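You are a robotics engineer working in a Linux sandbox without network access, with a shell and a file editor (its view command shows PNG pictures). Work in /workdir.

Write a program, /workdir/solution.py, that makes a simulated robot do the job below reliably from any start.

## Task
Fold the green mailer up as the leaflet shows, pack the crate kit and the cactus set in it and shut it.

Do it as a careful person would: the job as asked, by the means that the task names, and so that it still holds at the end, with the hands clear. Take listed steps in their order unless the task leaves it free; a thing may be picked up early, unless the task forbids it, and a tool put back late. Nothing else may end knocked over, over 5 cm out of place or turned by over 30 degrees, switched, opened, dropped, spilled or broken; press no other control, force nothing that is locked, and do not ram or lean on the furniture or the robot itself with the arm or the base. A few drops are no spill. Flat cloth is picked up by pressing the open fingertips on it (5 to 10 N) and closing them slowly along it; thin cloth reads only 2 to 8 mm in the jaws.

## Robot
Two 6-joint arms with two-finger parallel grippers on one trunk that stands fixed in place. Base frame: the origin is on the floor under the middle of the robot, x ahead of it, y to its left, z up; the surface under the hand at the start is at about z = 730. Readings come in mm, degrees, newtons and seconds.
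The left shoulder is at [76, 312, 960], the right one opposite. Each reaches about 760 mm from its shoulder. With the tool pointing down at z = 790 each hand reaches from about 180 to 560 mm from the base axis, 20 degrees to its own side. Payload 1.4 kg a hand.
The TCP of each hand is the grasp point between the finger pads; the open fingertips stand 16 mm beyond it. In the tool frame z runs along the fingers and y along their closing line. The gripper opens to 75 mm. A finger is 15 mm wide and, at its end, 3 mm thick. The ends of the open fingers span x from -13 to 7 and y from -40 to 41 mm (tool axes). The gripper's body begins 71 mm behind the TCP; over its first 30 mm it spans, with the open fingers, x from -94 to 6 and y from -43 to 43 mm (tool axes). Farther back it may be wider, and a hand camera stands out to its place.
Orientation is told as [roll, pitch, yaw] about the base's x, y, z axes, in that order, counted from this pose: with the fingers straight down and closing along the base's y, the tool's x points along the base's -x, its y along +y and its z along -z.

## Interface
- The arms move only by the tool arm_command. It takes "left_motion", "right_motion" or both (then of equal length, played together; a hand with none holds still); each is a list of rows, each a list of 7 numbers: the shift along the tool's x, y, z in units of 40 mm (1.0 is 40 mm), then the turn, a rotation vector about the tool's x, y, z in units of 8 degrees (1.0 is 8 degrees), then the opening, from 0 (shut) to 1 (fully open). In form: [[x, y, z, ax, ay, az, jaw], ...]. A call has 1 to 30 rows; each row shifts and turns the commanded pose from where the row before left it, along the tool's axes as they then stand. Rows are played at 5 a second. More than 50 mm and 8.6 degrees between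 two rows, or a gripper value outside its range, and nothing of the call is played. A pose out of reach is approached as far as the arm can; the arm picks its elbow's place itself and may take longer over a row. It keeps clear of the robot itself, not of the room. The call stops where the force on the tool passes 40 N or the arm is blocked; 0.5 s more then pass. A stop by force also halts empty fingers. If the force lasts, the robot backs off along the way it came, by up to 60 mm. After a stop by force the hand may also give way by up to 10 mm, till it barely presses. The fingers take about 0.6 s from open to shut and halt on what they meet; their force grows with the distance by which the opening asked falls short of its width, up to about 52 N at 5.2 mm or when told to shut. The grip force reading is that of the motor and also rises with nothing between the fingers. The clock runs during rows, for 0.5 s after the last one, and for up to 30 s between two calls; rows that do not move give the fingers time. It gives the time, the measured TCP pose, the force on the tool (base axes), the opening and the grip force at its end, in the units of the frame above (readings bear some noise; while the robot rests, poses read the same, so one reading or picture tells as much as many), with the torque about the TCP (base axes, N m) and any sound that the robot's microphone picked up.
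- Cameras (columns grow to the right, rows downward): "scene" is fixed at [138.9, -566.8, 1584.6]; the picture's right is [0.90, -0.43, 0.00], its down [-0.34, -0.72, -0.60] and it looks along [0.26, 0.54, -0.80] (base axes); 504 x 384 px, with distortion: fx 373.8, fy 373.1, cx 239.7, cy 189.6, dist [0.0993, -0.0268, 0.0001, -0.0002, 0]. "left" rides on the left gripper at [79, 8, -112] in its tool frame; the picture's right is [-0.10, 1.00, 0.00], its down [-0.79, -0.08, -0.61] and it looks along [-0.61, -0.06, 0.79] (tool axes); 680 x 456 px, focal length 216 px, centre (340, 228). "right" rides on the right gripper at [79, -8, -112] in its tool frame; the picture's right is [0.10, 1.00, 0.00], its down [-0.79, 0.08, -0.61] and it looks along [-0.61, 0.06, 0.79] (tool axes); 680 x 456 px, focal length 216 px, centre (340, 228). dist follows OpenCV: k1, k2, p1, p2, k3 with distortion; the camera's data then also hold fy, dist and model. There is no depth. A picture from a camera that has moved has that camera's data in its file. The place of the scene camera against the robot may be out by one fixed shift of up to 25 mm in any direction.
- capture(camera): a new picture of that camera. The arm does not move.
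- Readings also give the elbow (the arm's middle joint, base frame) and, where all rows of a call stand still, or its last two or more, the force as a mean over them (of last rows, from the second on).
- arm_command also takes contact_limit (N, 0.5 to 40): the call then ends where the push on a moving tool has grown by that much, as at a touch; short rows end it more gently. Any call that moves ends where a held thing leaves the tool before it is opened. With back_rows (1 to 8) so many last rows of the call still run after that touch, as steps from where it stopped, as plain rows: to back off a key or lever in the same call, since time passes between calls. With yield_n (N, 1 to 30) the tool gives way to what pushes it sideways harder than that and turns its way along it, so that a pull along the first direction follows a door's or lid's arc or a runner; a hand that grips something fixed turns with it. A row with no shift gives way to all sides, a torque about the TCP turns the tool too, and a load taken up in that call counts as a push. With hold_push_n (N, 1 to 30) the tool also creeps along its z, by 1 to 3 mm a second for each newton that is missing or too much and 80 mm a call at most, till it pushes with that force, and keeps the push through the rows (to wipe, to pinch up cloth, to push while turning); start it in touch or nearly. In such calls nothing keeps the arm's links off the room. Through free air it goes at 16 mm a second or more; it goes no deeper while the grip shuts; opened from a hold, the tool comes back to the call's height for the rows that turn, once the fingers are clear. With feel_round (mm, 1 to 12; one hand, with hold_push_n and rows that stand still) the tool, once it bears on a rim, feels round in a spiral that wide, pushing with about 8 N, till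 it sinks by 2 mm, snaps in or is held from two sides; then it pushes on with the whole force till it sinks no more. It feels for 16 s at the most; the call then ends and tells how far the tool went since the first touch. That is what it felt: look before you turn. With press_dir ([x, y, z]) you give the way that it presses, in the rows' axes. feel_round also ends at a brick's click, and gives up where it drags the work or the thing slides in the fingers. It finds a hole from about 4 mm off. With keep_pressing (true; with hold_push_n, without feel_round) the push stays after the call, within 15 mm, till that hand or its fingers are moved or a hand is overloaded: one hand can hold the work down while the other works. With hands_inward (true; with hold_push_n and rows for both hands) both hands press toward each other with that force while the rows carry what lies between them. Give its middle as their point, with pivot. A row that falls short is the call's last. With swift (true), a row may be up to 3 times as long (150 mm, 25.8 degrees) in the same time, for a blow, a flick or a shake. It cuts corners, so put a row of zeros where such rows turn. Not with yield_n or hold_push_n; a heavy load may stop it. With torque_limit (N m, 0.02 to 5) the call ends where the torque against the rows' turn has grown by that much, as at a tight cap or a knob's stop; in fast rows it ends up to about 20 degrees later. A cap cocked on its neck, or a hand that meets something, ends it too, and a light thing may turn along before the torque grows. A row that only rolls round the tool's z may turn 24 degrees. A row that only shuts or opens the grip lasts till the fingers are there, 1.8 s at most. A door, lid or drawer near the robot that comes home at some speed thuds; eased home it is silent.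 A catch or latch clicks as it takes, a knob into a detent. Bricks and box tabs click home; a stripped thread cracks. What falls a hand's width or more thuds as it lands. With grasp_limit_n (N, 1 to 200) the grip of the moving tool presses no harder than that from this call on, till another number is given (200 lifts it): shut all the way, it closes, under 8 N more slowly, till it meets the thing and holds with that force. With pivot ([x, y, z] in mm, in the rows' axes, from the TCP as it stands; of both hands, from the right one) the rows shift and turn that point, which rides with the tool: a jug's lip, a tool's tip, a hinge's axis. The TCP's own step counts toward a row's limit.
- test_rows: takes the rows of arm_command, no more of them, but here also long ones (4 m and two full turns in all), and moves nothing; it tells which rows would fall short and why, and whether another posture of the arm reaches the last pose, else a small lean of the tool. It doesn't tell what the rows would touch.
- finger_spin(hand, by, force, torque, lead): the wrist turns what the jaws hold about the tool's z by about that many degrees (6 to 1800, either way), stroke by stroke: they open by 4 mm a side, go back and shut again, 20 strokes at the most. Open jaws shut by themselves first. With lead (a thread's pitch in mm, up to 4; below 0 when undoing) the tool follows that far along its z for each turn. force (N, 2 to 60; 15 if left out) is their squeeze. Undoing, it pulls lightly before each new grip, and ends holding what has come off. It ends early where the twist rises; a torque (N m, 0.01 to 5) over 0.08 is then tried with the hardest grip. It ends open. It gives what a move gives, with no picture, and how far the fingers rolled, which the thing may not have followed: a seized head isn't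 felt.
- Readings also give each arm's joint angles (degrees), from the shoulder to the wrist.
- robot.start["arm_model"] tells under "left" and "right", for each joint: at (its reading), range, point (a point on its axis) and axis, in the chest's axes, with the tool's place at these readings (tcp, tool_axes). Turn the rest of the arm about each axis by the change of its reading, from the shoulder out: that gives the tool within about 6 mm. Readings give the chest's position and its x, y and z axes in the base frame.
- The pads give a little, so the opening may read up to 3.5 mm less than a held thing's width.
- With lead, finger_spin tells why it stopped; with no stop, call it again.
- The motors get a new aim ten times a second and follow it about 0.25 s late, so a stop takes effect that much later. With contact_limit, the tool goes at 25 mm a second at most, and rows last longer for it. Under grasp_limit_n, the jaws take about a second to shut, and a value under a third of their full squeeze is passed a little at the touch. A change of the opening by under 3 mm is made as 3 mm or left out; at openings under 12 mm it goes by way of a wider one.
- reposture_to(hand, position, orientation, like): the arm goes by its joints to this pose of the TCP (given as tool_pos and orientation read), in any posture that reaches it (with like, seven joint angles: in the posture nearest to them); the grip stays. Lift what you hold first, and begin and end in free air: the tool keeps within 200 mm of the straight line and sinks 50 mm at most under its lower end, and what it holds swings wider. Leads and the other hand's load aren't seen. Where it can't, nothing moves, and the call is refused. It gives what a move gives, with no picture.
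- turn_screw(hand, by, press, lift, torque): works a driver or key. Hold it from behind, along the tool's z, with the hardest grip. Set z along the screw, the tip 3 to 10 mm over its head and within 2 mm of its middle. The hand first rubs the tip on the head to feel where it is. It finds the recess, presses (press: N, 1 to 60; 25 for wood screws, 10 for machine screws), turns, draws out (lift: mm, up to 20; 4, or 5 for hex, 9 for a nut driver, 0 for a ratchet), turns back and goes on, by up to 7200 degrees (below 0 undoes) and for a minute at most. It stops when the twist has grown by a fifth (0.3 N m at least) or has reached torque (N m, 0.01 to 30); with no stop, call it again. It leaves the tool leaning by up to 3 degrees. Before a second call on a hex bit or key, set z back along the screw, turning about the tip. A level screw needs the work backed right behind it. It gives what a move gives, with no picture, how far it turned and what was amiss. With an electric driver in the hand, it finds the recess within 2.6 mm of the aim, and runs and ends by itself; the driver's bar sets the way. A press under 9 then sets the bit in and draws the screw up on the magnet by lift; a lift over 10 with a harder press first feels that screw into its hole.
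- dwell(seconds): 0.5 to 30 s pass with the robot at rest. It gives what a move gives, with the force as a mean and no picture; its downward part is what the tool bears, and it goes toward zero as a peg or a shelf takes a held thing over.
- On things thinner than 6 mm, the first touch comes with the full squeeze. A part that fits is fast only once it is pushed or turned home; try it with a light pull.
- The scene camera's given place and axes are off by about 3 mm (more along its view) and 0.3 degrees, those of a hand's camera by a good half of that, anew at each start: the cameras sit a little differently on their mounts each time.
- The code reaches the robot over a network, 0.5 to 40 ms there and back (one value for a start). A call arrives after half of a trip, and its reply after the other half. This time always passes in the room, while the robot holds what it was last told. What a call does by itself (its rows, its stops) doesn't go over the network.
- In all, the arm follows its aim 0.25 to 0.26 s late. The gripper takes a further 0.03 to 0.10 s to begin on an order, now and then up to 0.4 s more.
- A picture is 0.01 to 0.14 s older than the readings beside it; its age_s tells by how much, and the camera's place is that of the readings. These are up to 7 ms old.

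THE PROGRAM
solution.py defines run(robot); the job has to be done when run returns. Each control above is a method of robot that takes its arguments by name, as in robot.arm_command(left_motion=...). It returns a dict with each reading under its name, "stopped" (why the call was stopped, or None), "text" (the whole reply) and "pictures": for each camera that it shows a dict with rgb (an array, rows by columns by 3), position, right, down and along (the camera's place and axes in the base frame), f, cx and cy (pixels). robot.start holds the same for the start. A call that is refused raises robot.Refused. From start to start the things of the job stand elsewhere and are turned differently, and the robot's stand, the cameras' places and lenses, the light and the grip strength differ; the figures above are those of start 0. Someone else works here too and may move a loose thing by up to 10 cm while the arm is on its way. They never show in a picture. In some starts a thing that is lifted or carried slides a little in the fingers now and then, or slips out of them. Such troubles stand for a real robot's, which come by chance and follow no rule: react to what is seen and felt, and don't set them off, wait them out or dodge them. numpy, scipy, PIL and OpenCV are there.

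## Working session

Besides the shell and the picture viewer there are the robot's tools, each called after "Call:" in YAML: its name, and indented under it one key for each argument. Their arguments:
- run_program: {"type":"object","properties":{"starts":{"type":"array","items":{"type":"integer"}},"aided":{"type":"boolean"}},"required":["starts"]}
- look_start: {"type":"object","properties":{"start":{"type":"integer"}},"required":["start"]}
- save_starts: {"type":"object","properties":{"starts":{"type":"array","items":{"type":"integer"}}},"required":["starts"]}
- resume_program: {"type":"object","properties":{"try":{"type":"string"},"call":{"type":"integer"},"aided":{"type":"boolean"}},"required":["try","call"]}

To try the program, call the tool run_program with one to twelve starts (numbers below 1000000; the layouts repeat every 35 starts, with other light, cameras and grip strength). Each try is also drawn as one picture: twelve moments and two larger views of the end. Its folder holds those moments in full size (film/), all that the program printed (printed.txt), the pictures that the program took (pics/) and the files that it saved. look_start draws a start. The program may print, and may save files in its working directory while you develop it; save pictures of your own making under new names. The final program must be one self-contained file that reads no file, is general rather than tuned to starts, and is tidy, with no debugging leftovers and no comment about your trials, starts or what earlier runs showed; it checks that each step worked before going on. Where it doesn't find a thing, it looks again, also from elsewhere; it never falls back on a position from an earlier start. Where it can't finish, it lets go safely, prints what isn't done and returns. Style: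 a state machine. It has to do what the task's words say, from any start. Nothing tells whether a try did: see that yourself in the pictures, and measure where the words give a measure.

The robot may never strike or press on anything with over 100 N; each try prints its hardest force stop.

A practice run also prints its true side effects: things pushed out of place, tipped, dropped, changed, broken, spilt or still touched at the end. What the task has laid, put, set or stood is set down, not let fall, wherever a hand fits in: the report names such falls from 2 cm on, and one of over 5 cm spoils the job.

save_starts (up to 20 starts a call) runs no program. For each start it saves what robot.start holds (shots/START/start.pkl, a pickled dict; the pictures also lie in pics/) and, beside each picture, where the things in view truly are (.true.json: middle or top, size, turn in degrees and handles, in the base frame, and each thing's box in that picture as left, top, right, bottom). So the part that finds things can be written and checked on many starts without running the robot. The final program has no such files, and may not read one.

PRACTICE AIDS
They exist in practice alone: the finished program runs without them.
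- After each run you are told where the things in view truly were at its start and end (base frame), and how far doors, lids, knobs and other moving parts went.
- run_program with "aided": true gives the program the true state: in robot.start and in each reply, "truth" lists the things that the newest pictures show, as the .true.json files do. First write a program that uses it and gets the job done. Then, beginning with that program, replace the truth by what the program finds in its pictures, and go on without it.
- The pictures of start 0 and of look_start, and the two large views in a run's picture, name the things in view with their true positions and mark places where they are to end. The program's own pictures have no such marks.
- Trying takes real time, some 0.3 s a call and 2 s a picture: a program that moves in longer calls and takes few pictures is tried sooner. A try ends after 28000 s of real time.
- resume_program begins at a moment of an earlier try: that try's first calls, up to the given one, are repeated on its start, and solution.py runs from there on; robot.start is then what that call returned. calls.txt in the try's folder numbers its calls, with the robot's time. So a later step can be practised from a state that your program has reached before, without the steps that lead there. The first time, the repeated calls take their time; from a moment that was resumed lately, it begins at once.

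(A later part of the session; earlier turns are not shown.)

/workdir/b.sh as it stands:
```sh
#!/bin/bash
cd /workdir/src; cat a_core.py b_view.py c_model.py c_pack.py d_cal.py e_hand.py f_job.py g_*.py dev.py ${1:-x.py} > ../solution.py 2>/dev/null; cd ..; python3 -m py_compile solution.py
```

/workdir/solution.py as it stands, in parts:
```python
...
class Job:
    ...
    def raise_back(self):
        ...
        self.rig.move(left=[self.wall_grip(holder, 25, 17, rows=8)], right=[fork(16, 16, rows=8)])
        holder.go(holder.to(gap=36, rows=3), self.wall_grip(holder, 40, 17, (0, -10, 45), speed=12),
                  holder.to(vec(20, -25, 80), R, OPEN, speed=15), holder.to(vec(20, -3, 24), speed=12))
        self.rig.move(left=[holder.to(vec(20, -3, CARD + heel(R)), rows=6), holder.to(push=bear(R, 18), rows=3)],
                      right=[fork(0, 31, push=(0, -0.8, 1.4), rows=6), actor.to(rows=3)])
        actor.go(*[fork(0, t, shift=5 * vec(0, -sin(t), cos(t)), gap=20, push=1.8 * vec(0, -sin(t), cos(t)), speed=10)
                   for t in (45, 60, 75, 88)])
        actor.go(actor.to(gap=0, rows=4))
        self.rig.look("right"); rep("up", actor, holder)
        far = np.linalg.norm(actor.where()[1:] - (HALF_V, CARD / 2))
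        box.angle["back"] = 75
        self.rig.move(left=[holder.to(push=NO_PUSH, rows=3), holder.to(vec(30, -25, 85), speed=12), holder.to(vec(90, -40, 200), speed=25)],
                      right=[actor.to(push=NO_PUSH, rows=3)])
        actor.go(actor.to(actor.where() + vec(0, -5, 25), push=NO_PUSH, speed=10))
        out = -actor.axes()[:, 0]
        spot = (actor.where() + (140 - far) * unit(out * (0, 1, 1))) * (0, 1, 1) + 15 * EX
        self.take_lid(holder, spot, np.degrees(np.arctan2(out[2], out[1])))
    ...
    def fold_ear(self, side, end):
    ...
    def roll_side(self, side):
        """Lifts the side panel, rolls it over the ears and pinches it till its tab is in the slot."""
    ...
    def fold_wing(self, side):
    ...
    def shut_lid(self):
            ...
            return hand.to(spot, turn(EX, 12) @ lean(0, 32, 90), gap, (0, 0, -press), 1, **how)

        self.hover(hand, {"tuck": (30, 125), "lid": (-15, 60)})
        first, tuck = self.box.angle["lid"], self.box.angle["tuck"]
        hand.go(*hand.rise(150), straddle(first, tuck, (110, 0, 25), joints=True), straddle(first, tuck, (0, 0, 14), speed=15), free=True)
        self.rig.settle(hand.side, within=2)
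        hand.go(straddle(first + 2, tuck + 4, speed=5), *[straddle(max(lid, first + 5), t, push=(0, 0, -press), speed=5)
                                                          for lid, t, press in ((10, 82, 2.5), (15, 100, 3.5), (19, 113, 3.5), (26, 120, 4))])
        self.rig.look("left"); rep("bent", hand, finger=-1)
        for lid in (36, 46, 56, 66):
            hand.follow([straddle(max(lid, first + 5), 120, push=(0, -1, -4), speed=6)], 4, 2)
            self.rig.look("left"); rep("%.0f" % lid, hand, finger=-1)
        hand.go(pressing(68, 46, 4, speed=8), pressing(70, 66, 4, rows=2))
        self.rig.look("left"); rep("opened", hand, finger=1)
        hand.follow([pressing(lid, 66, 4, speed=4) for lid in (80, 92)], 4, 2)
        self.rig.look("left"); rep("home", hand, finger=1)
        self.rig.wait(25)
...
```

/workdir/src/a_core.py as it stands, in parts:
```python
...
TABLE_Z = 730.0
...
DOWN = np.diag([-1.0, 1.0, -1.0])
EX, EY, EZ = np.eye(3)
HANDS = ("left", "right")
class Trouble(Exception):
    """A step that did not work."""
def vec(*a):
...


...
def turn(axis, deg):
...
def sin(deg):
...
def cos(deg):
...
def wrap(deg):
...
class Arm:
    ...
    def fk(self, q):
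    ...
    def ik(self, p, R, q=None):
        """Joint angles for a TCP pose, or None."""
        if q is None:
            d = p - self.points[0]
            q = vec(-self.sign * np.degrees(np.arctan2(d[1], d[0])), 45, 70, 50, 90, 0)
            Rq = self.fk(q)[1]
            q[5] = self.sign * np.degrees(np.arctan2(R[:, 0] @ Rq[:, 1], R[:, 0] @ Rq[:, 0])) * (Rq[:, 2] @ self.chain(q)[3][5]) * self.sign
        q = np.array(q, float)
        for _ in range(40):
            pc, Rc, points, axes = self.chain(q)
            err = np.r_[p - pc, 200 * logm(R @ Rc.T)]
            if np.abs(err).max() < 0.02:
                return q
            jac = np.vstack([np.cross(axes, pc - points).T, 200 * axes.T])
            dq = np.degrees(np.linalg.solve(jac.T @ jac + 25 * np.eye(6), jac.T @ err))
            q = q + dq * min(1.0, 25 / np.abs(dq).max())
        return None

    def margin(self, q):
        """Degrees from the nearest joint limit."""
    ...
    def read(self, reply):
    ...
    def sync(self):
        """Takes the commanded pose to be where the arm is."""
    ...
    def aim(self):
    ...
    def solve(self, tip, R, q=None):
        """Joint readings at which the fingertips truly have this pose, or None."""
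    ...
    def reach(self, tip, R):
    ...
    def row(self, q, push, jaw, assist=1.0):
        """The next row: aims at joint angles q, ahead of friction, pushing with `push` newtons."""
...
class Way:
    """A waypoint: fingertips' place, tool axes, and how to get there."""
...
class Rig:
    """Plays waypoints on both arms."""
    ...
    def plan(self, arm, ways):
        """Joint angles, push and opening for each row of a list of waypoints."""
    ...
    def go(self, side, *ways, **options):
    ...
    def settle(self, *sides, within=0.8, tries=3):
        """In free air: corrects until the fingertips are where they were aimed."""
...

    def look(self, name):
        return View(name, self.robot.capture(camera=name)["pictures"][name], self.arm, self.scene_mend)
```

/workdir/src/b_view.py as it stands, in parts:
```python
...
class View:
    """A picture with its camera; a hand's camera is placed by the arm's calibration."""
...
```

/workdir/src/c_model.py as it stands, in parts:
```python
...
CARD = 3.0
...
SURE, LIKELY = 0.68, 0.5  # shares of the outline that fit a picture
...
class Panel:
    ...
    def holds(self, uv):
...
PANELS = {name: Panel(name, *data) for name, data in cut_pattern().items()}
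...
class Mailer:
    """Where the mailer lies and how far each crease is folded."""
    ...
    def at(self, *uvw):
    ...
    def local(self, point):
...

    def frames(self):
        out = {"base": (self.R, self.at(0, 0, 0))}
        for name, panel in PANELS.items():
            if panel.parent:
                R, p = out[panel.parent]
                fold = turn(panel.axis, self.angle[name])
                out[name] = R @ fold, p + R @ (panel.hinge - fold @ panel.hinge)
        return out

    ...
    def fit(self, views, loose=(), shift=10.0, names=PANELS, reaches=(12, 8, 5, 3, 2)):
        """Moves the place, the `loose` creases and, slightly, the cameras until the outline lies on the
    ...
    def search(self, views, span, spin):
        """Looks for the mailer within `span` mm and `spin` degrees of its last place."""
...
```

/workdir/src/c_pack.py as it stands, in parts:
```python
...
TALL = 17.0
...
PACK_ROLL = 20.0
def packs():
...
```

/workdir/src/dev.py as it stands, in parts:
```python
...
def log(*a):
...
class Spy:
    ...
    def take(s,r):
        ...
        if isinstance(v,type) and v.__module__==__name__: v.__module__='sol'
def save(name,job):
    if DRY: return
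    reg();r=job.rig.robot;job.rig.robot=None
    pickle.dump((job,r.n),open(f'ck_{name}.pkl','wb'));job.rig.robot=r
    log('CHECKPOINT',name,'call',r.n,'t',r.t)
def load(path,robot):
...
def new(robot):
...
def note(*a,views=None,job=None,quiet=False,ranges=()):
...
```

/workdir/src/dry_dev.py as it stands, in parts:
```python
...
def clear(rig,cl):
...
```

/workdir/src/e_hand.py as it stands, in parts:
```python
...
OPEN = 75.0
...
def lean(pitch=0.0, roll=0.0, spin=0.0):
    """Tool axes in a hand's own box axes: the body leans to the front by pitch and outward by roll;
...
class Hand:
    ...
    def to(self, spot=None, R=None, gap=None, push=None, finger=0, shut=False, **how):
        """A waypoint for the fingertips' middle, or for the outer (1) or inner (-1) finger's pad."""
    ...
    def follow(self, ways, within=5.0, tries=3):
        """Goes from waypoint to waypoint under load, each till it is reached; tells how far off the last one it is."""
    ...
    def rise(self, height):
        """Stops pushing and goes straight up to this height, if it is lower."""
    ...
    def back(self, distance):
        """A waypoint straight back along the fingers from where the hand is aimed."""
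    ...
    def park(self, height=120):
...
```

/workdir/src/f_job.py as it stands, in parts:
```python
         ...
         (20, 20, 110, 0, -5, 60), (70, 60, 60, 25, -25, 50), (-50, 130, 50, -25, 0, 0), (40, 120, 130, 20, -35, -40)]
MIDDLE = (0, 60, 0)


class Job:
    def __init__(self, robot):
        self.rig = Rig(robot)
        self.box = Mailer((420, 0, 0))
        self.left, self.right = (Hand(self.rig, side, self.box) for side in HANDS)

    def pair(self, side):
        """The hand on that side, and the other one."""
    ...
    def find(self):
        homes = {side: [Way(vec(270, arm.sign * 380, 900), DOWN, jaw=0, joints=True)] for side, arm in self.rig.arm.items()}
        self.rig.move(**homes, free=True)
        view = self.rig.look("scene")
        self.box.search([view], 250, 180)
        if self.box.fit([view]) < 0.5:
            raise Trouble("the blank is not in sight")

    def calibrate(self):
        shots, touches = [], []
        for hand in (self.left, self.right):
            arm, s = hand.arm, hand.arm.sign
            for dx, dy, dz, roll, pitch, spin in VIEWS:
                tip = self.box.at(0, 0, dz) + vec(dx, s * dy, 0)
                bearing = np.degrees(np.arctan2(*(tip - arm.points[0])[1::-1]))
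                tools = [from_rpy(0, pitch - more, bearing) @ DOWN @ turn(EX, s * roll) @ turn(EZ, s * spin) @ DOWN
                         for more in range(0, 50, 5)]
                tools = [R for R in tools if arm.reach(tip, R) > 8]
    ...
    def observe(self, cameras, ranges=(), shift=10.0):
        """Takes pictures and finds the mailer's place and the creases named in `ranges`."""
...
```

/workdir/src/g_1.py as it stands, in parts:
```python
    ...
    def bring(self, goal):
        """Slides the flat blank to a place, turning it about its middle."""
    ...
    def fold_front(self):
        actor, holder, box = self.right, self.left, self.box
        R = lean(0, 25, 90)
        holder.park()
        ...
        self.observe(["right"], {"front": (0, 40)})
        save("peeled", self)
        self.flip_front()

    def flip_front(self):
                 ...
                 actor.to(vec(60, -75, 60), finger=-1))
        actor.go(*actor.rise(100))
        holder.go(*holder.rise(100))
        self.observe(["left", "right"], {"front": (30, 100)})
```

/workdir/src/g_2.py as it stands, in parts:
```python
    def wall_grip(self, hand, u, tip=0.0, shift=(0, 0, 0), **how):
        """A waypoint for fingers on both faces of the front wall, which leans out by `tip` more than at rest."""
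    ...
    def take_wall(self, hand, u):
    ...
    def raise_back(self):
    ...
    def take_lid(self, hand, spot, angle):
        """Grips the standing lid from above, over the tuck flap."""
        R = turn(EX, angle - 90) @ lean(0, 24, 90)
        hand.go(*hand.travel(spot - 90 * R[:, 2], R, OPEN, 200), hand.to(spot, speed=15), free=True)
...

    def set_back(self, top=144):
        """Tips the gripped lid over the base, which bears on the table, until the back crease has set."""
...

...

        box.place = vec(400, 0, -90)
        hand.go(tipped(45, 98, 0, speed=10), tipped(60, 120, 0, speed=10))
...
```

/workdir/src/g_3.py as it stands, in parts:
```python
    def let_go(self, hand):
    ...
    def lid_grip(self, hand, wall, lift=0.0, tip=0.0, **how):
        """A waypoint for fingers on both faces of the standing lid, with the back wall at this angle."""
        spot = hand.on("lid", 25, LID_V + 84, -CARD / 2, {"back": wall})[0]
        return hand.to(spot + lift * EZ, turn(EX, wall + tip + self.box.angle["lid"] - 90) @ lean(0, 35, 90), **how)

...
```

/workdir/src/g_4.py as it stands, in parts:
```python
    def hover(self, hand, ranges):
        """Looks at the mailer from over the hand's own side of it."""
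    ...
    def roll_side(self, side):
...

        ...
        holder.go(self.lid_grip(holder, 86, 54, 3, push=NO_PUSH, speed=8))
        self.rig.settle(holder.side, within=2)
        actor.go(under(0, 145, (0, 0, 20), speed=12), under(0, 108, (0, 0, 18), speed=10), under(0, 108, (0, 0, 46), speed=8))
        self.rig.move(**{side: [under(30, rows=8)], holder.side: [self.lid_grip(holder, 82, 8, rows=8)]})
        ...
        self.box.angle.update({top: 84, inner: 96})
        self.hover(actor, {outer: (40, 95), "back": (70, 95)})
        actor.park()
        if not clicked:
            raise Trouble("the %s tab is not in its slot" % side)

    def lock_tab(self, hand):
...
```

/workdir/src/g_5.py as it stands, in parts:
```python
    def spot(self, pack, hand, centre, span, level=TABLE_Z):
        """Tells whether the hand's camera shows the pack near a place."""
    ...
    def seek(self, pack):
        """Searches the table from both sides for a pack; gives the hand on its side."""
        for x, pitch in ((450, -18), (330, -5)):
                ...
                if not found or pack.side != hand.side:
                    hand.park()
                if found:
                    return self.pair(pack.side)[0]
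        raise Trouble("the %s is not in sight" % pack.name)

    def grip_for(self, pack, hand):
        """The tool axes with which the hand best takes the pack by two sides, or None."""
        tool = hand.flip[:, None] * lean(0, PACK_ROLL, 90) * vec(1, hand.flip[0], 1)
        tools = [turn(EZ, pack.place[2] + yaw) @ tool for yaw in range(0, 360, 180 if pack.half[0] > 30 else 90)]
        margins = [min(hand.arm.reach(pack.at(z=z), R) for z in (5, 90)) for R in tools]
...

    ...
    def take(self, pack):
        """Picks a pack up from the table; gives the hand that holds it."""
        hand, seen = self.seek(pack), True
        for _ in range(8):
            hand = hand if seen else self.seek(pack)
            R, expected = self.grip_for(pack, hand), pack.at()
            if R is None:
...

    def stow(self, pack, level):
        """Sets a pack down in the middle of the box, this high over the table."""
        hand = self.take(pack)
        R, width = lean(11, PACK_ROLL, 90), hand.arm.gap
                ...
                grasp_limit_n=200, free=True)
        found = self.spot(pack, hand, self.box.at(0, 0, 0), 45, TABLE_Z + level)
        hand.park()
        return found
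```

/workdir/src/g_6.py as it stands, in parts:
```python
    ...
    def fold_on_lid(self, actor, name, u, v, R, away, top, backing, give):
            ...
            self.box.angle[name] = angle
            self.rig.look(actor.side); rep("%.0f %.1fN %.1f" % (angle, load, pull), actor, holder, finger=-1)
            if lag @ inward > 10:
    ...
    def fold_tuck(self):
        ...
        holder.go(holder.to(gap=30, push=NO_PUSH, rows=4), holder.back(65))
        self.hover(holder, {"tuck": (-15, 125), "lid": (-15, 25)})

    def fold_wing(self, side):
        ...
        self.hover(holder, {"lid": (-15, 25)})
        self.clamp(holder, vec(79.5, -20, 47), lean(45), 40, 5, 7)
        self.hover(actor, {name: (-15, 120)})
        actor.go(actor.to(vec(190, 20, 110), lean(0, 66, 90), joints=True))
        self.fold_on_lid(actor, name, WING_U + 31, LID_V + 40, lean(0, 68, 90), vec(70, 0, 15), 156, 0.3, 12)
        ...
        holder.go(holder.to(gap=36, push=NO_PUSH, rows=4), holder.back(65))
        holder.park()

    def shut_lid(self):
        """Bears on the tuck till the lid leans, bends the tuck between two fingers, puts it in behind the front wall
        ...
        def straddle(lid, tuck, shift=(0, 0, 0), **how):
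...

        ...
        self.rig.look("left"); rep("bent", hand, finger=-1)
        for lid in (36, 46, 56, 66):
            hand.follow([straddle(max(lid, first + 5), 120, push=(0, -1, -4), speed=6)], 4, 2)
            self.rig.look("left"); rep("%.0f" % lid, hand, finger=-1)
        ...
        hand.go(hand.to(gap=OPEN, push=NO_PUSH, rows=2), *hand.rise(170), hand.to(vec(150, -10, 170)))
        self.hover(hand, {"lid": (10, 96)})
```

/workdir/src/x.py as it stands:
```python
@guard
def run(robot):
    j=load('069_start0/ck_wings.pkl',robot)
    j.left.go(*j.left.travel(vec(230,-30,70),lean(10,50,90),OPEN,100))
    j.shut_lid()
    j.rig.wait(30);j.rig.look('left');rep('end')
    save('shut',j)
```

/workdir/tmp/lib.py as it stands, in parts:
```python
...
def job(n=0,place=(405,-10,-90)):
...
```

View /workdir/tmp/a.png

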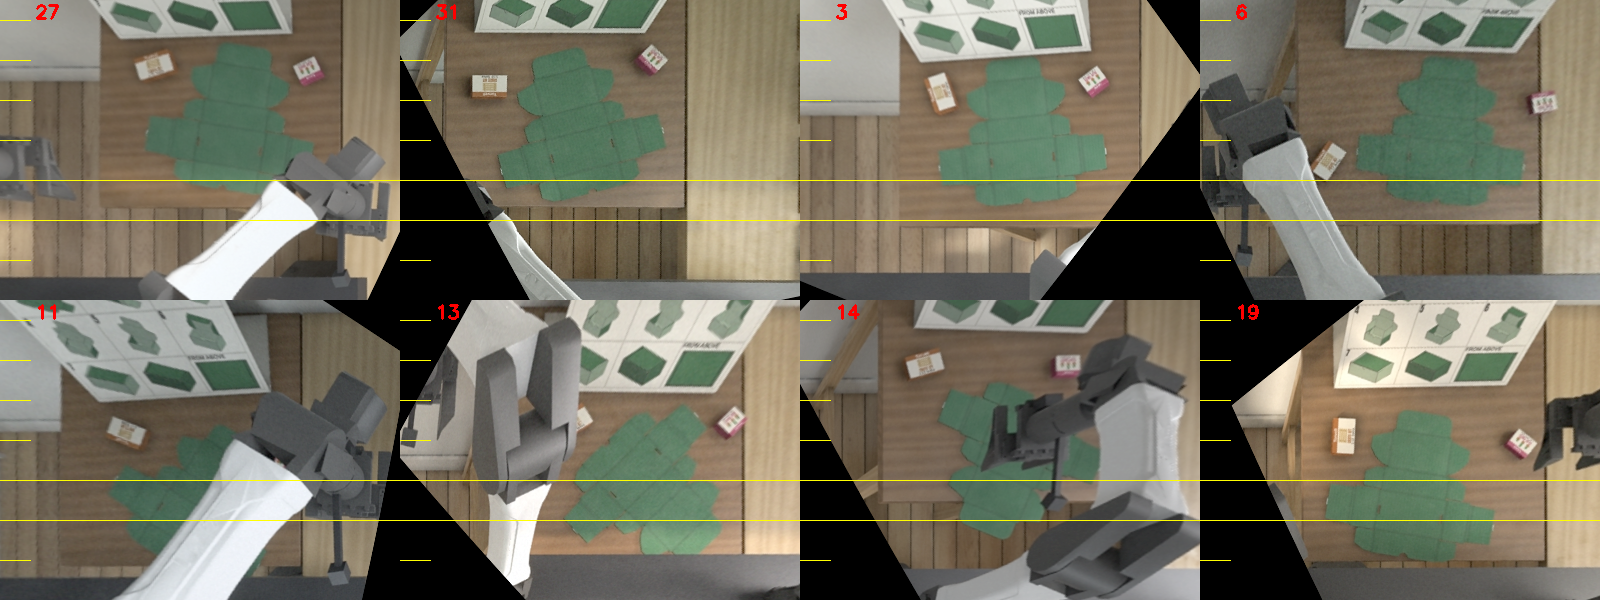

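```bash
cd /workdir && cat src/dry_dev.py && sed -n 30,90p src/c_pack.py
```

```text
def hand_spheres(gap,sg):
    o=[]
    for t in np.linspace(0,1,6):
        for s in(-1,1):
            for k in(0,.5,1): o.append([-(78*t-2)*k*(t>0),s*(gap/2*(1-t)+(10+gap*.25)*t+2),12-78*t,4+7*t])
    for a in np.linspace(-79,-9,4):
        for b in np.linspace(-28,28,4): o.append([a,b,-86,16])
    for z in np.linspace(-110,-150,3): o.append([-44,0,z,33])
    for t in np.linspace(0,1,8): o.append([82*t-44*(1-t),8*sg*t,-116*t-125*(1-t),8 if t<1 else 16])
    return np.array(o)
def bodies(a,q,j):
    t=np.linspace(0,1,7)[:,None];cap=lambda a,b,r:np.c_[a+(b-a)*t,np.full(7,r)]
    p,R,Q,A=a.chain(q);rad=unit(Q[4]-Q[5]-A[5]*((Q[4]-Q[5])@A[5]));ax=A[4]*np.sign(A[4]@rad);T=lambda *v:p+R@vec(*v)
    P=np.vstack([cap(Q[2],Q[3],38),cap(Q[3],Q[3],55),cap(Q[4]-ax*24,Q[4]+ax*21,38),cap(Q[5]-R[:,2]*6,Q[5]-R[:,2]*40,35),cap(T(-44,0,-100),T(-44,0,-130),35),cap(T(-57,0,-86),T(-20,0,-86),41),cap(T(-44,0,-140),T(85,8*a.sign,-125),20)])
    p,R=a.fk(q+a.cal[:6]);h=hand_spheres(j*75,a.sign);return P,np.c_[h[:,:3]@R.T+p,h[:,3]]
GRID=np.mgrid[-208:209:6,-104:254:6].reshape(2,-1).T+.1
GR={n:np.c_[GRID[p.holds(GRID)],np.full(p.holds(GRID).sum(),1.5)] for n,p in PANELS.items()}
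def cloud(box):
    f=box.frames();return np.vstack([GR[n]@f[n][0].T+f[n][1] for n in PANELS]),sum([[n]*len(GR[n]) for n in PANELS],[])
def clear(rig,cl):
    B=[bodies(a,a.q,a.jaw) for a in rig.arm.values()];P=[b[0] for b in B];S=[b[1] for b in B]
    D=lambda X:np.linalg.norm(X[0][:,None,:3]-X[1][None,:,:3],axis=2)-X[0][:,3:]-X[1][:,3]
    d=D(P);d[28:,28:]=99
    X=np.vstack([s[12:] for s in S]+[p[:28] for p in P]);e=np.linalg.norm(X[:,None,:3]-cl[0],axis=2)-X[:,3:]
    k=np.unravel_index(e.argmin(),e.shape);Y=np.vstack(S+[p[14:] for p in P])
    plank=(np.linalg.norm(np.maximum(np.c_[Y[:,0]-150,np.abs(Y[:,2]-835)-15],0),axis=1)-Y[:,3]).min()
    return [d.min(),D(S).min(),min((s[36:,2]-s[36:,3]).min() for s in S)-730,min(a.margin(a.q) for a in rig.arm.values()),plank,e.min()],cl[1][k[1]]+'/'+('L','R','arm','arm')[k[0]//(len(S[0])-12)]+str(k[0]%(len(S[0])-12)+12)
def dry_move(self,left=(),right=(),free=False,**o):
    import traceback
    plans={s:self.plan(self.arm[s],w) for s,w in zip(HANDS,(left,right)) if w};m=[];nm=[];cl=cloud(JOB.box)
    for k in range(max(len(p) for p in plans.values())):
        for s,p in plans.items():
            if k<len(p): a=self.arm[s];a.row(*p[k]);a.q=a.q_aim;a.gap=max(6,a.jaw*75 or JOB.__dict__[s].gap)
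        c,n=clear(self,cl);m.append(c);nm.append(n)
    m=np.array(m);n=nm[m[:,5].argmin()];m=m.min(0)
    bad=[f'{k} {x:.0f}' for k,x,l in zip(('arms','hands','table','joint','plank',n),m,(25,10,5,4,10,3)) if x<l]
    if bad: print('  tight',bad,[f'{f.name}:{f.line[:40]}' for f in traceback.extract_stack()[1:-1] if f.name not in('go','move','run')][-2:])
        for half, low, high, colour in self.patches:
            rgb[(np.abs(xy[..., 0]) < half) & (xy[..., 1] > low) & (xy[..., 1] < high)] = colour
        near = (np.abs(xy) < self.half + 7).all(-1)
        return tones(rgb), near if level == TABLE_Z else near & (top | side)

    def likeness(self, view, image, place, level):
        """How well the label, laid at this place, agrees with a picture's tones."""
        xy = np.mgrid[-49:49.1:1.5, -33:33.1:1.5].reshape(2, -1).T
        middle, R = vec(*place[:2], level + TALL), turn(EZ, place[2])
        ray = (middle - view.p) @ R
        drawn, near = self.label(xy, ray[:2] / -ray[2], level)
        uv = view.project(middle + np.pad(xy[near], ((0, 0), (0, 1))) @ R.T)
        weight = sample(view.free, uv)[:, None] + 1e-6
        a, b = (x - (x * weight).sum(0) / weight.sum() for x in (drawn[near], np.stack([sample(c, uv) for c in image], -1)))
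        return (a * b * weight).sum() / np.sqrt((a * a * weight).sum() * (b * b * weight).sum() + 1e-9) * min(1.0, weight.mean() / 0.6)

    def candidates(self, view, image, centre, span, level):
        """The places within `span` of the centre that look most like the label."""
        ks = np.arange(-span - 57, span + 58, 3.0)
        grid = np.stack(np.meshgrid(centre[0] + ks, centre[1] + ks, [level + TALL], indexing="ij"), -1)[:, :, 0]
        uv = view.project(grid)
        flat = np.stack([cv2.GaussianBlur(sample(c, uv), (0, 0), 0.7) for c in image], -1)
        best, yaws = np.zeros(flat.shape[:2]), np.zeros(flat.shape[:2])
        for yaw in range(0, 360, 10):
            drawn, near = self.label(np.moveaxis(np.mgrid[-57:58:3, -57:58:3], 0, -1) @ turn(EZ, yaw)[:2, :2], np.zeros(2), level)
            near = near.astype(np.float32)
            drawn = (drawn - drawn[near > 0].mean(0)) * near[..., None]
            spread = cv2.filter2D((flat ** 2).sum(-1), -1, near) - (cv2.filter2D(flat, -1, near) ** 2).sum(-1) / near.sum()
            score = sum(cv2.filter2D(flat[..., c], -1, drawn[..., c]) for c in range(3))
            score /= np.sqrt((drawn ** 2).sum() * (np.maximum(spread, 0) + 0.03 * near.sum()))
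            yaws[score > best] = yaw
            best = np.maximum(best, score)
        best *= (sample(view.free, uv) > 0.5) * np.pad(np.ones((len(ks) - 38,) * 2), 19)
        peaks = np.argwhere((best == cv2.dilate(best, np.ones((11, 11)))) & (best > 0.3))
        return [vec(*grid[i, j, :2], yaws[i, j]) for i, j in sorted(peaks, key=lambda p: -best[tuple(p)])[:4]]

    def find(self, view, centre, span, level=TABLE_Z):
        """Looks for the label near a place; keeps and tells whether it is found."""
        image = [cv2.GaussianBlur(np.ascontiguousarray(c), (0, 0), 0.6) for c in np.moveaxis(tones(view.rgb), -1, 0)]
        fits = [minimize(lambda place: -self.likeness(view, image, place, level), first, method="Nelder-Mead",
                         options={"initial_simplex": first + 4 * np.eye(4, 3, -1), "xatol": 0.2, "fatol": 0.002})
                for first in self.candidates(view, image, centre, span, level)]
        fits.sort(key=lambda fit: fit.fun)
        self.scores = [-fit.fun for fit in fits]
        if not fits or -fits[0].fun < (0.7 if level == TABLE_Z else 0.62):
            return False
        self.place, self.level = fits[0].x, level
        return True


PACK_ROLL = 20.0


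def packs():
    return (Pack("crate kit", "left", 84, 52, [(42, 15.6, 26, ORANGE), (17, -4, 14, TAN), (20, -15, -7, (180, 135, 105)), (20, -23, -17, GREY)]),
            Pack("cactus set", "right", 56, 46, [(28, 13.8, 23, PINK), (18, -5, 9, (165, 160, 130)), (20, -14, -6, (185, 125, 145)),
                                        (19, -20, -15, GREY)]))
```

```bash
cd /workdir && nproc && sed -i 's/box.place = vec(400, 0, -90)/box.place = self.home.copy()/' src/g_2.py && sed -i 's/        self.box = Mailer((420, 0, 0))/        self.box = Mailer((420, 0, 0))\n        self.packs = packs()\n        self.home = None  # where the mailer is worked on/' src/f_job.py && cat > tmp/feas.py <<'E'
exec(open('/workdir/tmp/lib.py').read())
import traceback,multiprocessing as mp
DRY=True;Rig.wait=Rig.look=lambda s,n:None;Rig.settle=lambda s,*a,**k:None;Job.observe=lambda *a,**k:1.0
def mv(self,left=(),right=(),free=False,**o):
    plans={s:self.plan(self.arm[s],w) for s,w in zip(HANDS,(left,right)) if w};cl=(np.zeros((1,3)),['x'])
    n=max(len(p) for p in plans.values())
    for k in range(n):
        for s,p in plans.items():
            if k<len(p): a=self.arm[s];a.row(*p[k]);a.q=a.q_aim;a.gap=max(9,a.jaw*75 or JOB.__dict__[s].gap)
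        if k%2==0 or k==n-1: W[:]=np.minimum(W,clear(self,cl)[0][:5])
    self.sounds.append('click')
Rig.move=mv
def one(p):
    global JOB,W
    JOB=j=job(0,(*p,-90));j.home=vec(*p,-90);b=j.box;out=[]
    def stow(side):
        h=j.pair(side)[0];j.take=lambda p:h;j.spot=lambda *a:True;j.stow(None,3)
    steps=[('front',j.fold_front),('raise',j.raise_back),('set',j.set_back)]+[(s[0]+e[0]+'ear',lambda s=s,e=e:j.fold_ear(s,e)) for s,e in(('right','back'),('left','back'),('left','front'),('right','front'))]
    steps+=[(s[0]+'side',lambda s=s:j.roll_side(s)) for s in('right','left')]+[(s[0]+'stow',lambda s=s:stow(s)) for s in HANDS]+[('tuck',j.fold_tuck)]+[(s[0]+'wing',lambda s=s:j.fold_wing(s)) for s in HANDS]+[('shut',j.shut_lid)]
    for name,f in steps:
        W=np.full(5,99.)
        for h in(j.left,j.right):
            a=h.arm;a.q=a.q_aim=a.solve(vec(270,a.sign*380,900),DOWN);a.cmd=a.fk(a.q)
        try: f()
        except Trouble as e: out.append(f'{name}:REACH@{traceback.extract_tb(e.__traceback__)[1].name[:5]}{[x.lineno for x in traceback.extract_tb(e.__traceback__) if x.name not in("go","move","plan","trace","follow","play")][-1]}');continue
        bad=[f'{k}{x:.0f}' for k,x,l in zip(('arms','hands','table','joint','plank'),W,(15,5,3,3,8)) if x<l]
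        if bad: out.append(name+':'+','.join(bad))
    return f'{p} '+' '.join(out)
with mp.Pool(8) as P: print('\n'.join(P.map(one,eval(sys.argv[1]))))
E
./b.sh; export OMP_NUM_THREADS=1 OPENBLAS_NUM_THREADS=1; time python3 tmp/feas.py "[(x,y) for x in(320,345,370,400,430) for y in(-70,0,60)]"
```

```text
2
(320, -70) raise:REACH@raise5 set:plank-29 rside:plank1 lside:plank1 lwing:plank-20 rwing:REACH@<lamb5
(320, 0) raise:plank-2 set:plank-30 rside:plank1 lside:plank1 lwing:plank-20 rwing:plank-20
(320, 60) raise:plank-2 set:plank-31 rside:plank1 lside:plank1 lwing:REACH@<lamb5 rwing:plank-20
(345, -70) raise:joint1 set:plank-15 lwing:plank-20 rwing:REACH@<lamb5
(345, 0) set:plank-15 lwing:plank-20 rwing:plank-20
(345, 60) set:plank-15 lwing:REACH@<lamb5 rwing:plank-20
(370, -70) raise:REACH@raise5 set:plank1 lwing:plank-12 rwing:REACH@<lamb5
(370, 0) set:plank0 lwing:plank-12 rwing:plank-12
(370, 60) set:plank-0 lwing:REACH@<lamb5 rwing:plank-12
(400, -70) raise:REACH@raise5 set:REACH@set_b5 rside:REACH@<lamb5 rwing:REACH@<lamb5
(400, 0) raise:REACH@raise5
(400, 60) raise:joint2 lside:REACH@<lamb5 lwing:REACH@<lamb5
(430, -70) front:REACH@fold_5 raise:REACH@raise5 set:REACH@set_b5 rbear:REACH@<lamb5 rside:REACH@<lamb5 lside:REACH@<lamb5 rwing:REACH@<lamb5
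(430, 0) raise:REACH@raise5 set:REACH@set_b5 rside:REACH@<lamb5 lside:REACH@<lamb5
(430, 60) raise:REACH@raise5 set:REACH@set_b5 lbear:REACH@<lamb5 rside:REACH@<lamb5 lside:REACH@<lamb5 lwing:REACH@<lamb5
real	0m21.659s
user	0m42.176s
sys	0m0.306s
```

```bash
cd /workdir && python3 - <<'E'
s=open('tmp/feas.py').read()
a=s.index("out.append(f'{name}:REACH@");b=s.index(";continue")
s=s[:a]+"""out.append(f'{name}:X{str(e)[4]}'+str(np.round(b.local(vec(*map(float,str(e).split('[')[1][:-1].split())))).astype(int).tolist()).replace(' ',''))"""+s[b:]
open('tmp/feas.py','w').write(s)
E
export OMP_NUM_THREADS=1 OPENBLAS_NUM_THREADS=1; python3 tmp/feas.py "[(x,y) for x in(360,385,400,415,430) for y in(-40,-20,0,20,40)]"
```

```text
(360, -40) set:plank-4 lwing:plank-15 rwing:Xr[190,20,110]
(360, -20) set:plank-4 lwing:plank-16 rwing:plank-16
(360, 0) set:plank-5 lwing:plank-16 rwing:plank-16
(360, 20) set:plank-5 lwing:plank-16 rwing:plank-16
(360, 40) set:plank-5 lwing:Xl[-190,20,110] rwing:plank-15
(385, -40) raise:Xl[-52,50,248] set:plank8 lwing:plank-2 rwing:Xr[190,20,110]
(385, -20) raise:joint1 set:plank8 lwing:plank-2 rwing:plank-2
(385, 0) set:plank8 lwing:plank-2 rwing:plank-2
(385, 20) set:plank7 lwing:plank-2 rwing:plank-2
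(385, 40) set:plank7 lwing:Xl[-190,20,110] rwing:plank-2
(400, -40) raise:Xl[-52,50,248] set:Xl[-48,62,220] rwing:Xr[190,20,110]
(400, -20) raise:Xl[-52,50,248] set:Xl[-48,62,220]
(400, 0) raise:Xl[-52,50,248]
(400, 20) raise:Xl[-52,50,248]
(400, 40) raise:joint1 lwing:Xl[-190,20,110]
(415, -40) raise:Xl[-52,50,248] set:Xl[-48,62,220] rside:Xl[-25,81,140] rwing:Xr[190,20,110]
(415, -20) raise:Xl[-52,50,248] set:Xl[-48,62,220] rside:Xl[-25,81,140]
(415, 0) raise:Xl[-52,50,248] set:Xl[-48,63,220] rside:joint2 lside:joint2
(415, 20) raise:Xl[-52,50,248] set:Xl[-48,63,220] lside:Xr[25,81,140]
(415, 40) raise:Xl[-52,50,248] set:joint1 lside:Xr[25,81,140] lwing:Xl[-190,20,110]
(430, -40) raise:Xl[-52,50,248] set:Xl[-15,58,143] rbear:Xr[163,75,46] rside:Xl[-25,68,150] lside:Xr[25,81,140] rwing:joint2
(430, -20) raise:Xl[-52,50,248] set:Xl[-48,62,220] rside:Xl[-25,81,140] lside:Xr[25,81,140]
(430, 0) raise:Xl[-52,50,248] set:Xl[-48,63,220] rside:Xl[-25,81,140] lside:Xr[25,81,140]
(430, 20) raise:Xl[-52,50,248] set:Xl[-48,63,220] rside:Xl[-25,81,140] lside:Xr[25,81,140]
(430, 40) raise:Xl[-52,50,248] set:Xl[-48,63,220] lbear:Xl[-163,75,46] rside:Xl[-25,81,140] lside:Xr[25,81,140] lwing:joint2
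```

```bash
cd /workdir && python3 - <<'E'
import re
def sub(f,a,b,n=1):
    s=open('src/'+f).read();assert a in s,(f,a);open('src/'+f,'w').write(s.replace(a,b) if n==0 else s.replace(a,b,n))
sub('g_2.py','lean(0, 24, 90)','lean(0, 34, 90)',0)
sub('g_2.py','box.place = self.home.copy()','box.place = vec(*HOME)')
sub('g_2.py','''        hand.park()
        self.observe(["left", "right", "scene"], {"back": (50, 100), "lid": (-10, 30), "right wing": (-10, 40), "front": (70, 95)})
''','''        hand.park()
''')
sub('f_job.py','\n        self.home = None  # where the mailer is worked on','')
sub('f_job.py','MIDDLE = (0, 60, 0)','MIDDLE = (0, 60, 0)\nHOME = (397, 0, -90)  # where both hands reach all of the standing mailer')
sub('g_3.py','lean(0, 35, 90)','lean(0, 42, 90)',0)
sub('g_4.py','''        self.rig.settle(holder.side, within=2)
        holder.go(self.lid_grip(holder, 77, push=(0, 0, -4), rows=4))''','''        self.rig.settle(holder.side, within=2)
        holder.go(self.lid_grip(holder, 84 if self.locked else 77, push=(0, 0, -4), rows=4))''')
sub('g_4.py','''        self.hover(actor, {outer: (40, 95), "back": (70, 95)})
        actor.park()
        if not clicked:
            raise Trouble("the %s tab is not in its slot" % side)''','''        actor.park()
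        if not clicked:
            raise Trouble("the %s tab is not in its slot" % side)
        self.locked.add(side)''')
sub('f_job.py','        self.packs = packs()','        self.packs = packs()\n        self.locked, self.packed = set(), []')
sub('g_6.py','vec(79.5, -20, 47), lean(45), 40','vec(79.5, -20, 47), lean(38), 40')
sub('g_6.py','for lid in (36, 46, 56, 66):\n            hand.follow([straddle(max(lid, first + 5), 120, push=(0, -1, -4), speed=6)], 4, 2)','for lid in (36, 46, 55, 64):\n            hand.follow([straddle(max(lid, first + 5), 121, push=(0, -0.5, np.interp(lid, (36, 55), (-4, -2.5))), speed=6)], 5, 2)')
sub('g_6.py','''        self.hover(hand, {"lid": (10, 96)})
''','''        hand.park()
''')
sub('g_1.py','''        holder.go(*holder.rise(100))
        self.observe(["left", "right"], {"front": (30, 100)})
''','''        holder.park()
        actor.park()
''')
sub('g_1.py','''        actor.go(*actor.rise(100))
''','')
sub('g_5.py','''        found = self.spot(pack, hand, self.box.at(0, 0, 0), 45, TABLE_Z + level)
        hand.park()
        return found''','''        found = self.spot(pack, hand, self.box.at(0, 0, 0), 45, TABLE_Z + level)
        hand.park()
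        if not found and self.seek(pack):
            raise Trouble("the %s is not in the mailer" % pack.name)
        self.packed.append(pack)''')
sub('g_5.py','''    def stow(self, pack, level):
        """Sets a pack down in the middle of the box, this high over the table."""
        hand = self.take(pack)''','''    def clear_way(self):
        """Sets packs that lie where the mailer will be worked on farther back."""
        for pack in self.packs:
            hand = self.seek(pack)
            if hand is None:
                raise Trouble("the %s is not in sight" % pack.name)
            x, y, _ = pack.place
            spots = [vec(ahead, np.sign(y) * aside, TABLE_Z) for ahead in (525, 545) for aside in np.linspace(max(abs(y), 180), 175, 4)]
            spots = [p for p in spots if not self.box.covers(p, 58)]
            if x < 500 and abs(y) < 290 and spots:
                hand = self.take(pack)
                R = self.grip_for(pack, hand, spots[0])
                hand.go(Way(spots[0] + 60 * EZ, R, speed=15), free=True)
                self.rig.settle(hand.side, within=1.5)
                hand.go(Way(spots[0] + 6 * EZ, speed=6), Way(rows=2), Way(jaw=1, rows=4), Way(spots[0] + 70 * EZ, speed=12), grasp_limit_n=200)
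            hand.park()

    def stow(self, pack):
        """Sets a pack down in the middle of the box."""
        hand, level = self.take(pack), CARD + TALL * len(self.packed)''')
sub('g_5.py','''    def grip_for(self, pack, hand):
        """The tool axes with which the hand best takes the pack by two sides, or None."""
        tool = hand.flip[:, None] * lean(0, PACK_ROLL, 90) * vec(1, hand.flip[0], 1)
''','''    def grip_for(self, pack, hand, spot=None):
        """The tool axes with which the hand best takes the pack by two sides, or holds it over a spot; or None."""
        tool = hand.flip[:, None] * lean(0, PACK_ROLL, 90) * vec(1, hand.flip[0], 1)
        if spot is not None:
            return turn(EZ, -90 - 30 * hand.arm.sign) @ tool
''')
sub('g_5.py','''        raise Trouble("the %s is not in sight" % pack.name)

    def grip''','''        return None

    def grip''')
sub('g_5.py','gives the hand on its side."""','gives the hand on its side, or None."""')
sub('g_5.py','''        hand, seen = self.seek(pack), True
        for _ in range(8):
            hand = hand if seen else self.seek(pack)
''','''        hand, seen = None, False
        for _ in range(8):
            hand = hand if seen else self.seek(pack)
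            if hand is None:
                raise Trouble("the %s is not in sight" % pack.name)
''')
sub('c_model.py','''    def frames(self):''','''    def covers(self, point, margin):
        """Whether the flat blank comes within `margin` of a point."""
        ring = [self.local(point + margin * vec(cos(t), sin(t), 0))[:2] for t in range(0, 360, 20)]
        return any(panel.holds(np.array(ring)).any() for panel in PANELS.values())

    def frames(self):''')
sub('f_job.py','''        self.box.search([view], 250, 180)
        if self.box.fit([view]) < 0.5:
            raise Trouble("the blank is not in sight")
''','''        self.box.search([view], 250, 180)
        if self.box.fit([view]) < 0.5:
            raise Trouble("the blank is not in sight")
        first = Mailer(self.box.place)
        self.calibrate()
        after = Mailer(first.place)
        after.fit([View("scene", self.rig.picture("scene"), self.rig.arm)])
        note("stayed", first.place, after.place)
        if self.rig.scene_mend is None or np.abs((after.place - first.place) * (1, 1, 3)).max() > 5:
            self.rig.scene_mend = None
            raise Trouble("the blank moved while it was measured")
        self.flat_place = vec(np.clip(self.box.at(*MIDDLE)[0] - 60, 340, 395), 0, -90)
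''')
sub('f_job.py','        self.packs = packs()','        self.packs, self.flat_place = packs(), None')
sub('a_core.py','''    def look(self, name):
        return View(name, self.robot.capture(camera=name)["pictures"][name], self.arm, self.scene_mend)''','''    def picture(self, name):
        return self.robot.capture(camera=name)["pictures"][name]

    def look(self, name):
        return View(name, self.picture(name), self.arm, self.scene_mend)''')
open('src/g_7.py','w').write('''
    def recentre(self):
        """Takes the standing mailer by its front wall and puts it back where it is worked on, if it has strayed."""
        off = self.box.place - HOME
        if abs(off[0] - 3) < 15 and abs(off[1]) < 18 and abs(wrap(off[2])) < 7:
            return
        hand = self.left if off[1] > 0 else self.right
        self.hover(hand, {"front": (65, 95)})
        self.take_wall(hand, 15)
        self.box.place = vec(*HOME)
        hand.go(self.wall_grip(hand, 15, 0, (0, 0, 1), speed=6), free=True)
        self.rig.settle(hand.side, within=1.5)
        self.let_go(hand)
        self.survey({})

    def survey(self, ranges):
        if self.observe(["left", "right", "scene"], ranges) < LIKELY:
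            raise Trouble("the mailer is not in sight")

    def stand_clear(self):
        """Lets go of whatever is held and takes both hands away."""
        for hand in (self.left, self.right):
            hand.arm.sync()
            hand.go(Way(jaw=min(1.0, (hand.arm.gap + 35) / OPEN), rows=4), grasp_limit_n=200)
        for hand in (self.left, self.right):
            if hand.arm.aim()[0][2] < 890 or abs(hand.arm.aim()[0][1]) < 350:
                hand.go(hand.back(60))
            hand.park(170)

    def states(self):
        """Name, action, the creases to look at afterwards, and the test that it worked."""
        def folded(name, least):
            return lambda: self.box.angle[name] > least

        walls = {"back": (60, 95), "front": (60, 95)}
        states = [("find the blank", self.find, None, None), ("clear the way", self.clear_way, None, None),
                  ("slide the blank into place", lambda: self.bring(self.flat_place), None, None),
                  ("fold the front wall", self.fold_front, {"front": (0, 105)}, folded("front", 70)),
                  ("fold the back wall", lambda: (self.raise_back(), self.set_back()),
                   {"back": (-5, 105), "front": (60, 95), "lid": (-10, 30), "right wing": (-10, 40)}, folded("back", 70))]
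        for side, end in (("right", "back"), ("left", "back"), ("left", "front"), ("right", "front")):
            name = "%s %s ear" % (side, end)
            states.append(("fold the " + name, lambda side=side, end=end: self.fold_ear(side, end), walls, folded(name, 76)))
        for side in ("right", "left"):
            states.append(("roll the %s side" % side, lambda side=side: self.roll_side(side), {side + " outer": (0, 95)},
                           folded(side + " outer", 80)))
        for pack in self.packs:
            states.append(("pack the " + pack.name, lambda pack=pack: self.stow(pack), {}, None))
        states.append(("fold the tuck", self.fold_tuck, {"tuck": (-15, 125), "lid": (-15, 25)}, folded("tuck", 30)))
        for side in ("right", "left"):
            name = side + " wing"
            states.append(("fold the " + name, lambda side=side: self.fold_wing(side), {name: (-15, 120), "lid": (-15, 25)}, folded(name, 84)))
        return states + [("shut the lid", self.shut_lid, {"lid": (0, 94)}, folded("lid", 82))]

    def work(self, state=0, last=99):
        states = self.states()
        while state < min(last, len(states)):
            name, action, ranges, worked = states[state]
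            save("s%d" % state, self, name)
            if state > 4:
                self.recentre()
            action()
            if ranges is not None:
                self.survey(ranges)
            if worked and not worked():
                raise Trouble("it did not work")
            state += 1
        save("s%d" % state, self, "END")
''')
sub('dev.py',"def save(name,job):","def save(name,job,tag=''):")
sub('dev.py',"log('CHECKPOINT',name,'call',r.n,'t',r.t)","log('CK',name,tag,'call',r.n,'t',int(r.t))")
sub('g_1.py','        save("peeled", self)\n','')
sub('g_6.py','self.rig.look(actor.side); ','',0)
sub('g_6.py','''        self.hover(holder, {"tuck": (-15, 125), "lid": (-15, 25)})
''','''        holder.park()
''')
sub('g_6.py','''        self.hover(actor, {name: (-15, 120)})
        holder.go(holder.to(gap=36''','''        actor.park()
        holder.go(holder.to(gap=36''')
open('src/x.py','w').write('''@guard
def run(robot):
    new(robot).work()
''')
s=open('tmp/feas.py').read().replace("j.home=vec(*p,-90)","globals().update(HOME=(*p,-90))").replace("j.stow(None,3)","j.stow(None)")
open('tmp/feas.py','w').write(s)
E
./b.sh; export OMP_NUM_THREADS=1 OPENBLAS_NUM_THREADS=1; python3 tmp/feas.py "[(x,y) for x in(340,385,400,415,430) for y in(-20,0,20)]"
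```

```text
(340, -20) set:plank-18 lwing:plank-13 rwing:joint2,plank-13
(340, 0) set:plank-18 lwing:plank-13 rwing:plank-13
(340, 20) set:plank-19 lwing:joint2,plank-13 rwing:plank-13
(385, -20) set:plank7
(385, 0) set:plank7
(385, 20) set:plank7
(400, -20) 
(400, 0) 
(400, 20) 
(415, -20) 
(415, 0) 
(415, 20) 
(430, -20) rside:Xl[-25,81,140]
(430, 0) 
(430, 20) 
```

```bash
cd /workdir && sed -i 's/self.rig.look("left"); //; s/self.rig.look("right"); //' src/g_*.py && sed -i 's/HOME = (397/HOME = (402/' src/f_job.py && sed -i 's/abs(off\[0\] - 3) < 15/abs(off[0] - 2) < 17/' src/g_7.py && sed -i 's/-90 - 30 \* hand.arm.sign/-90 + 30 * hand.arm.sign/' src/g_5.py && ./b.sh && python3 - <<'E'
exec(open('/workdir/tmp/lib.py').read())
j=job(0)
for h in (j.left,j.right):
    for p in((525,175),(545,175),(545,280),(525,250)):
        s=vec(p[0],p[1]*h.arm.sign,730);R=j.grip_for(None,h,s);print([round(h.arm.reach(s+z*EZ,R)) for z in(6,70)],end=' ')
E
```

```text
[56, 45] [52, 41] [50, 39] [55, 44] [56, 45] [52, 41] [50, 39] [55, 44] 
```

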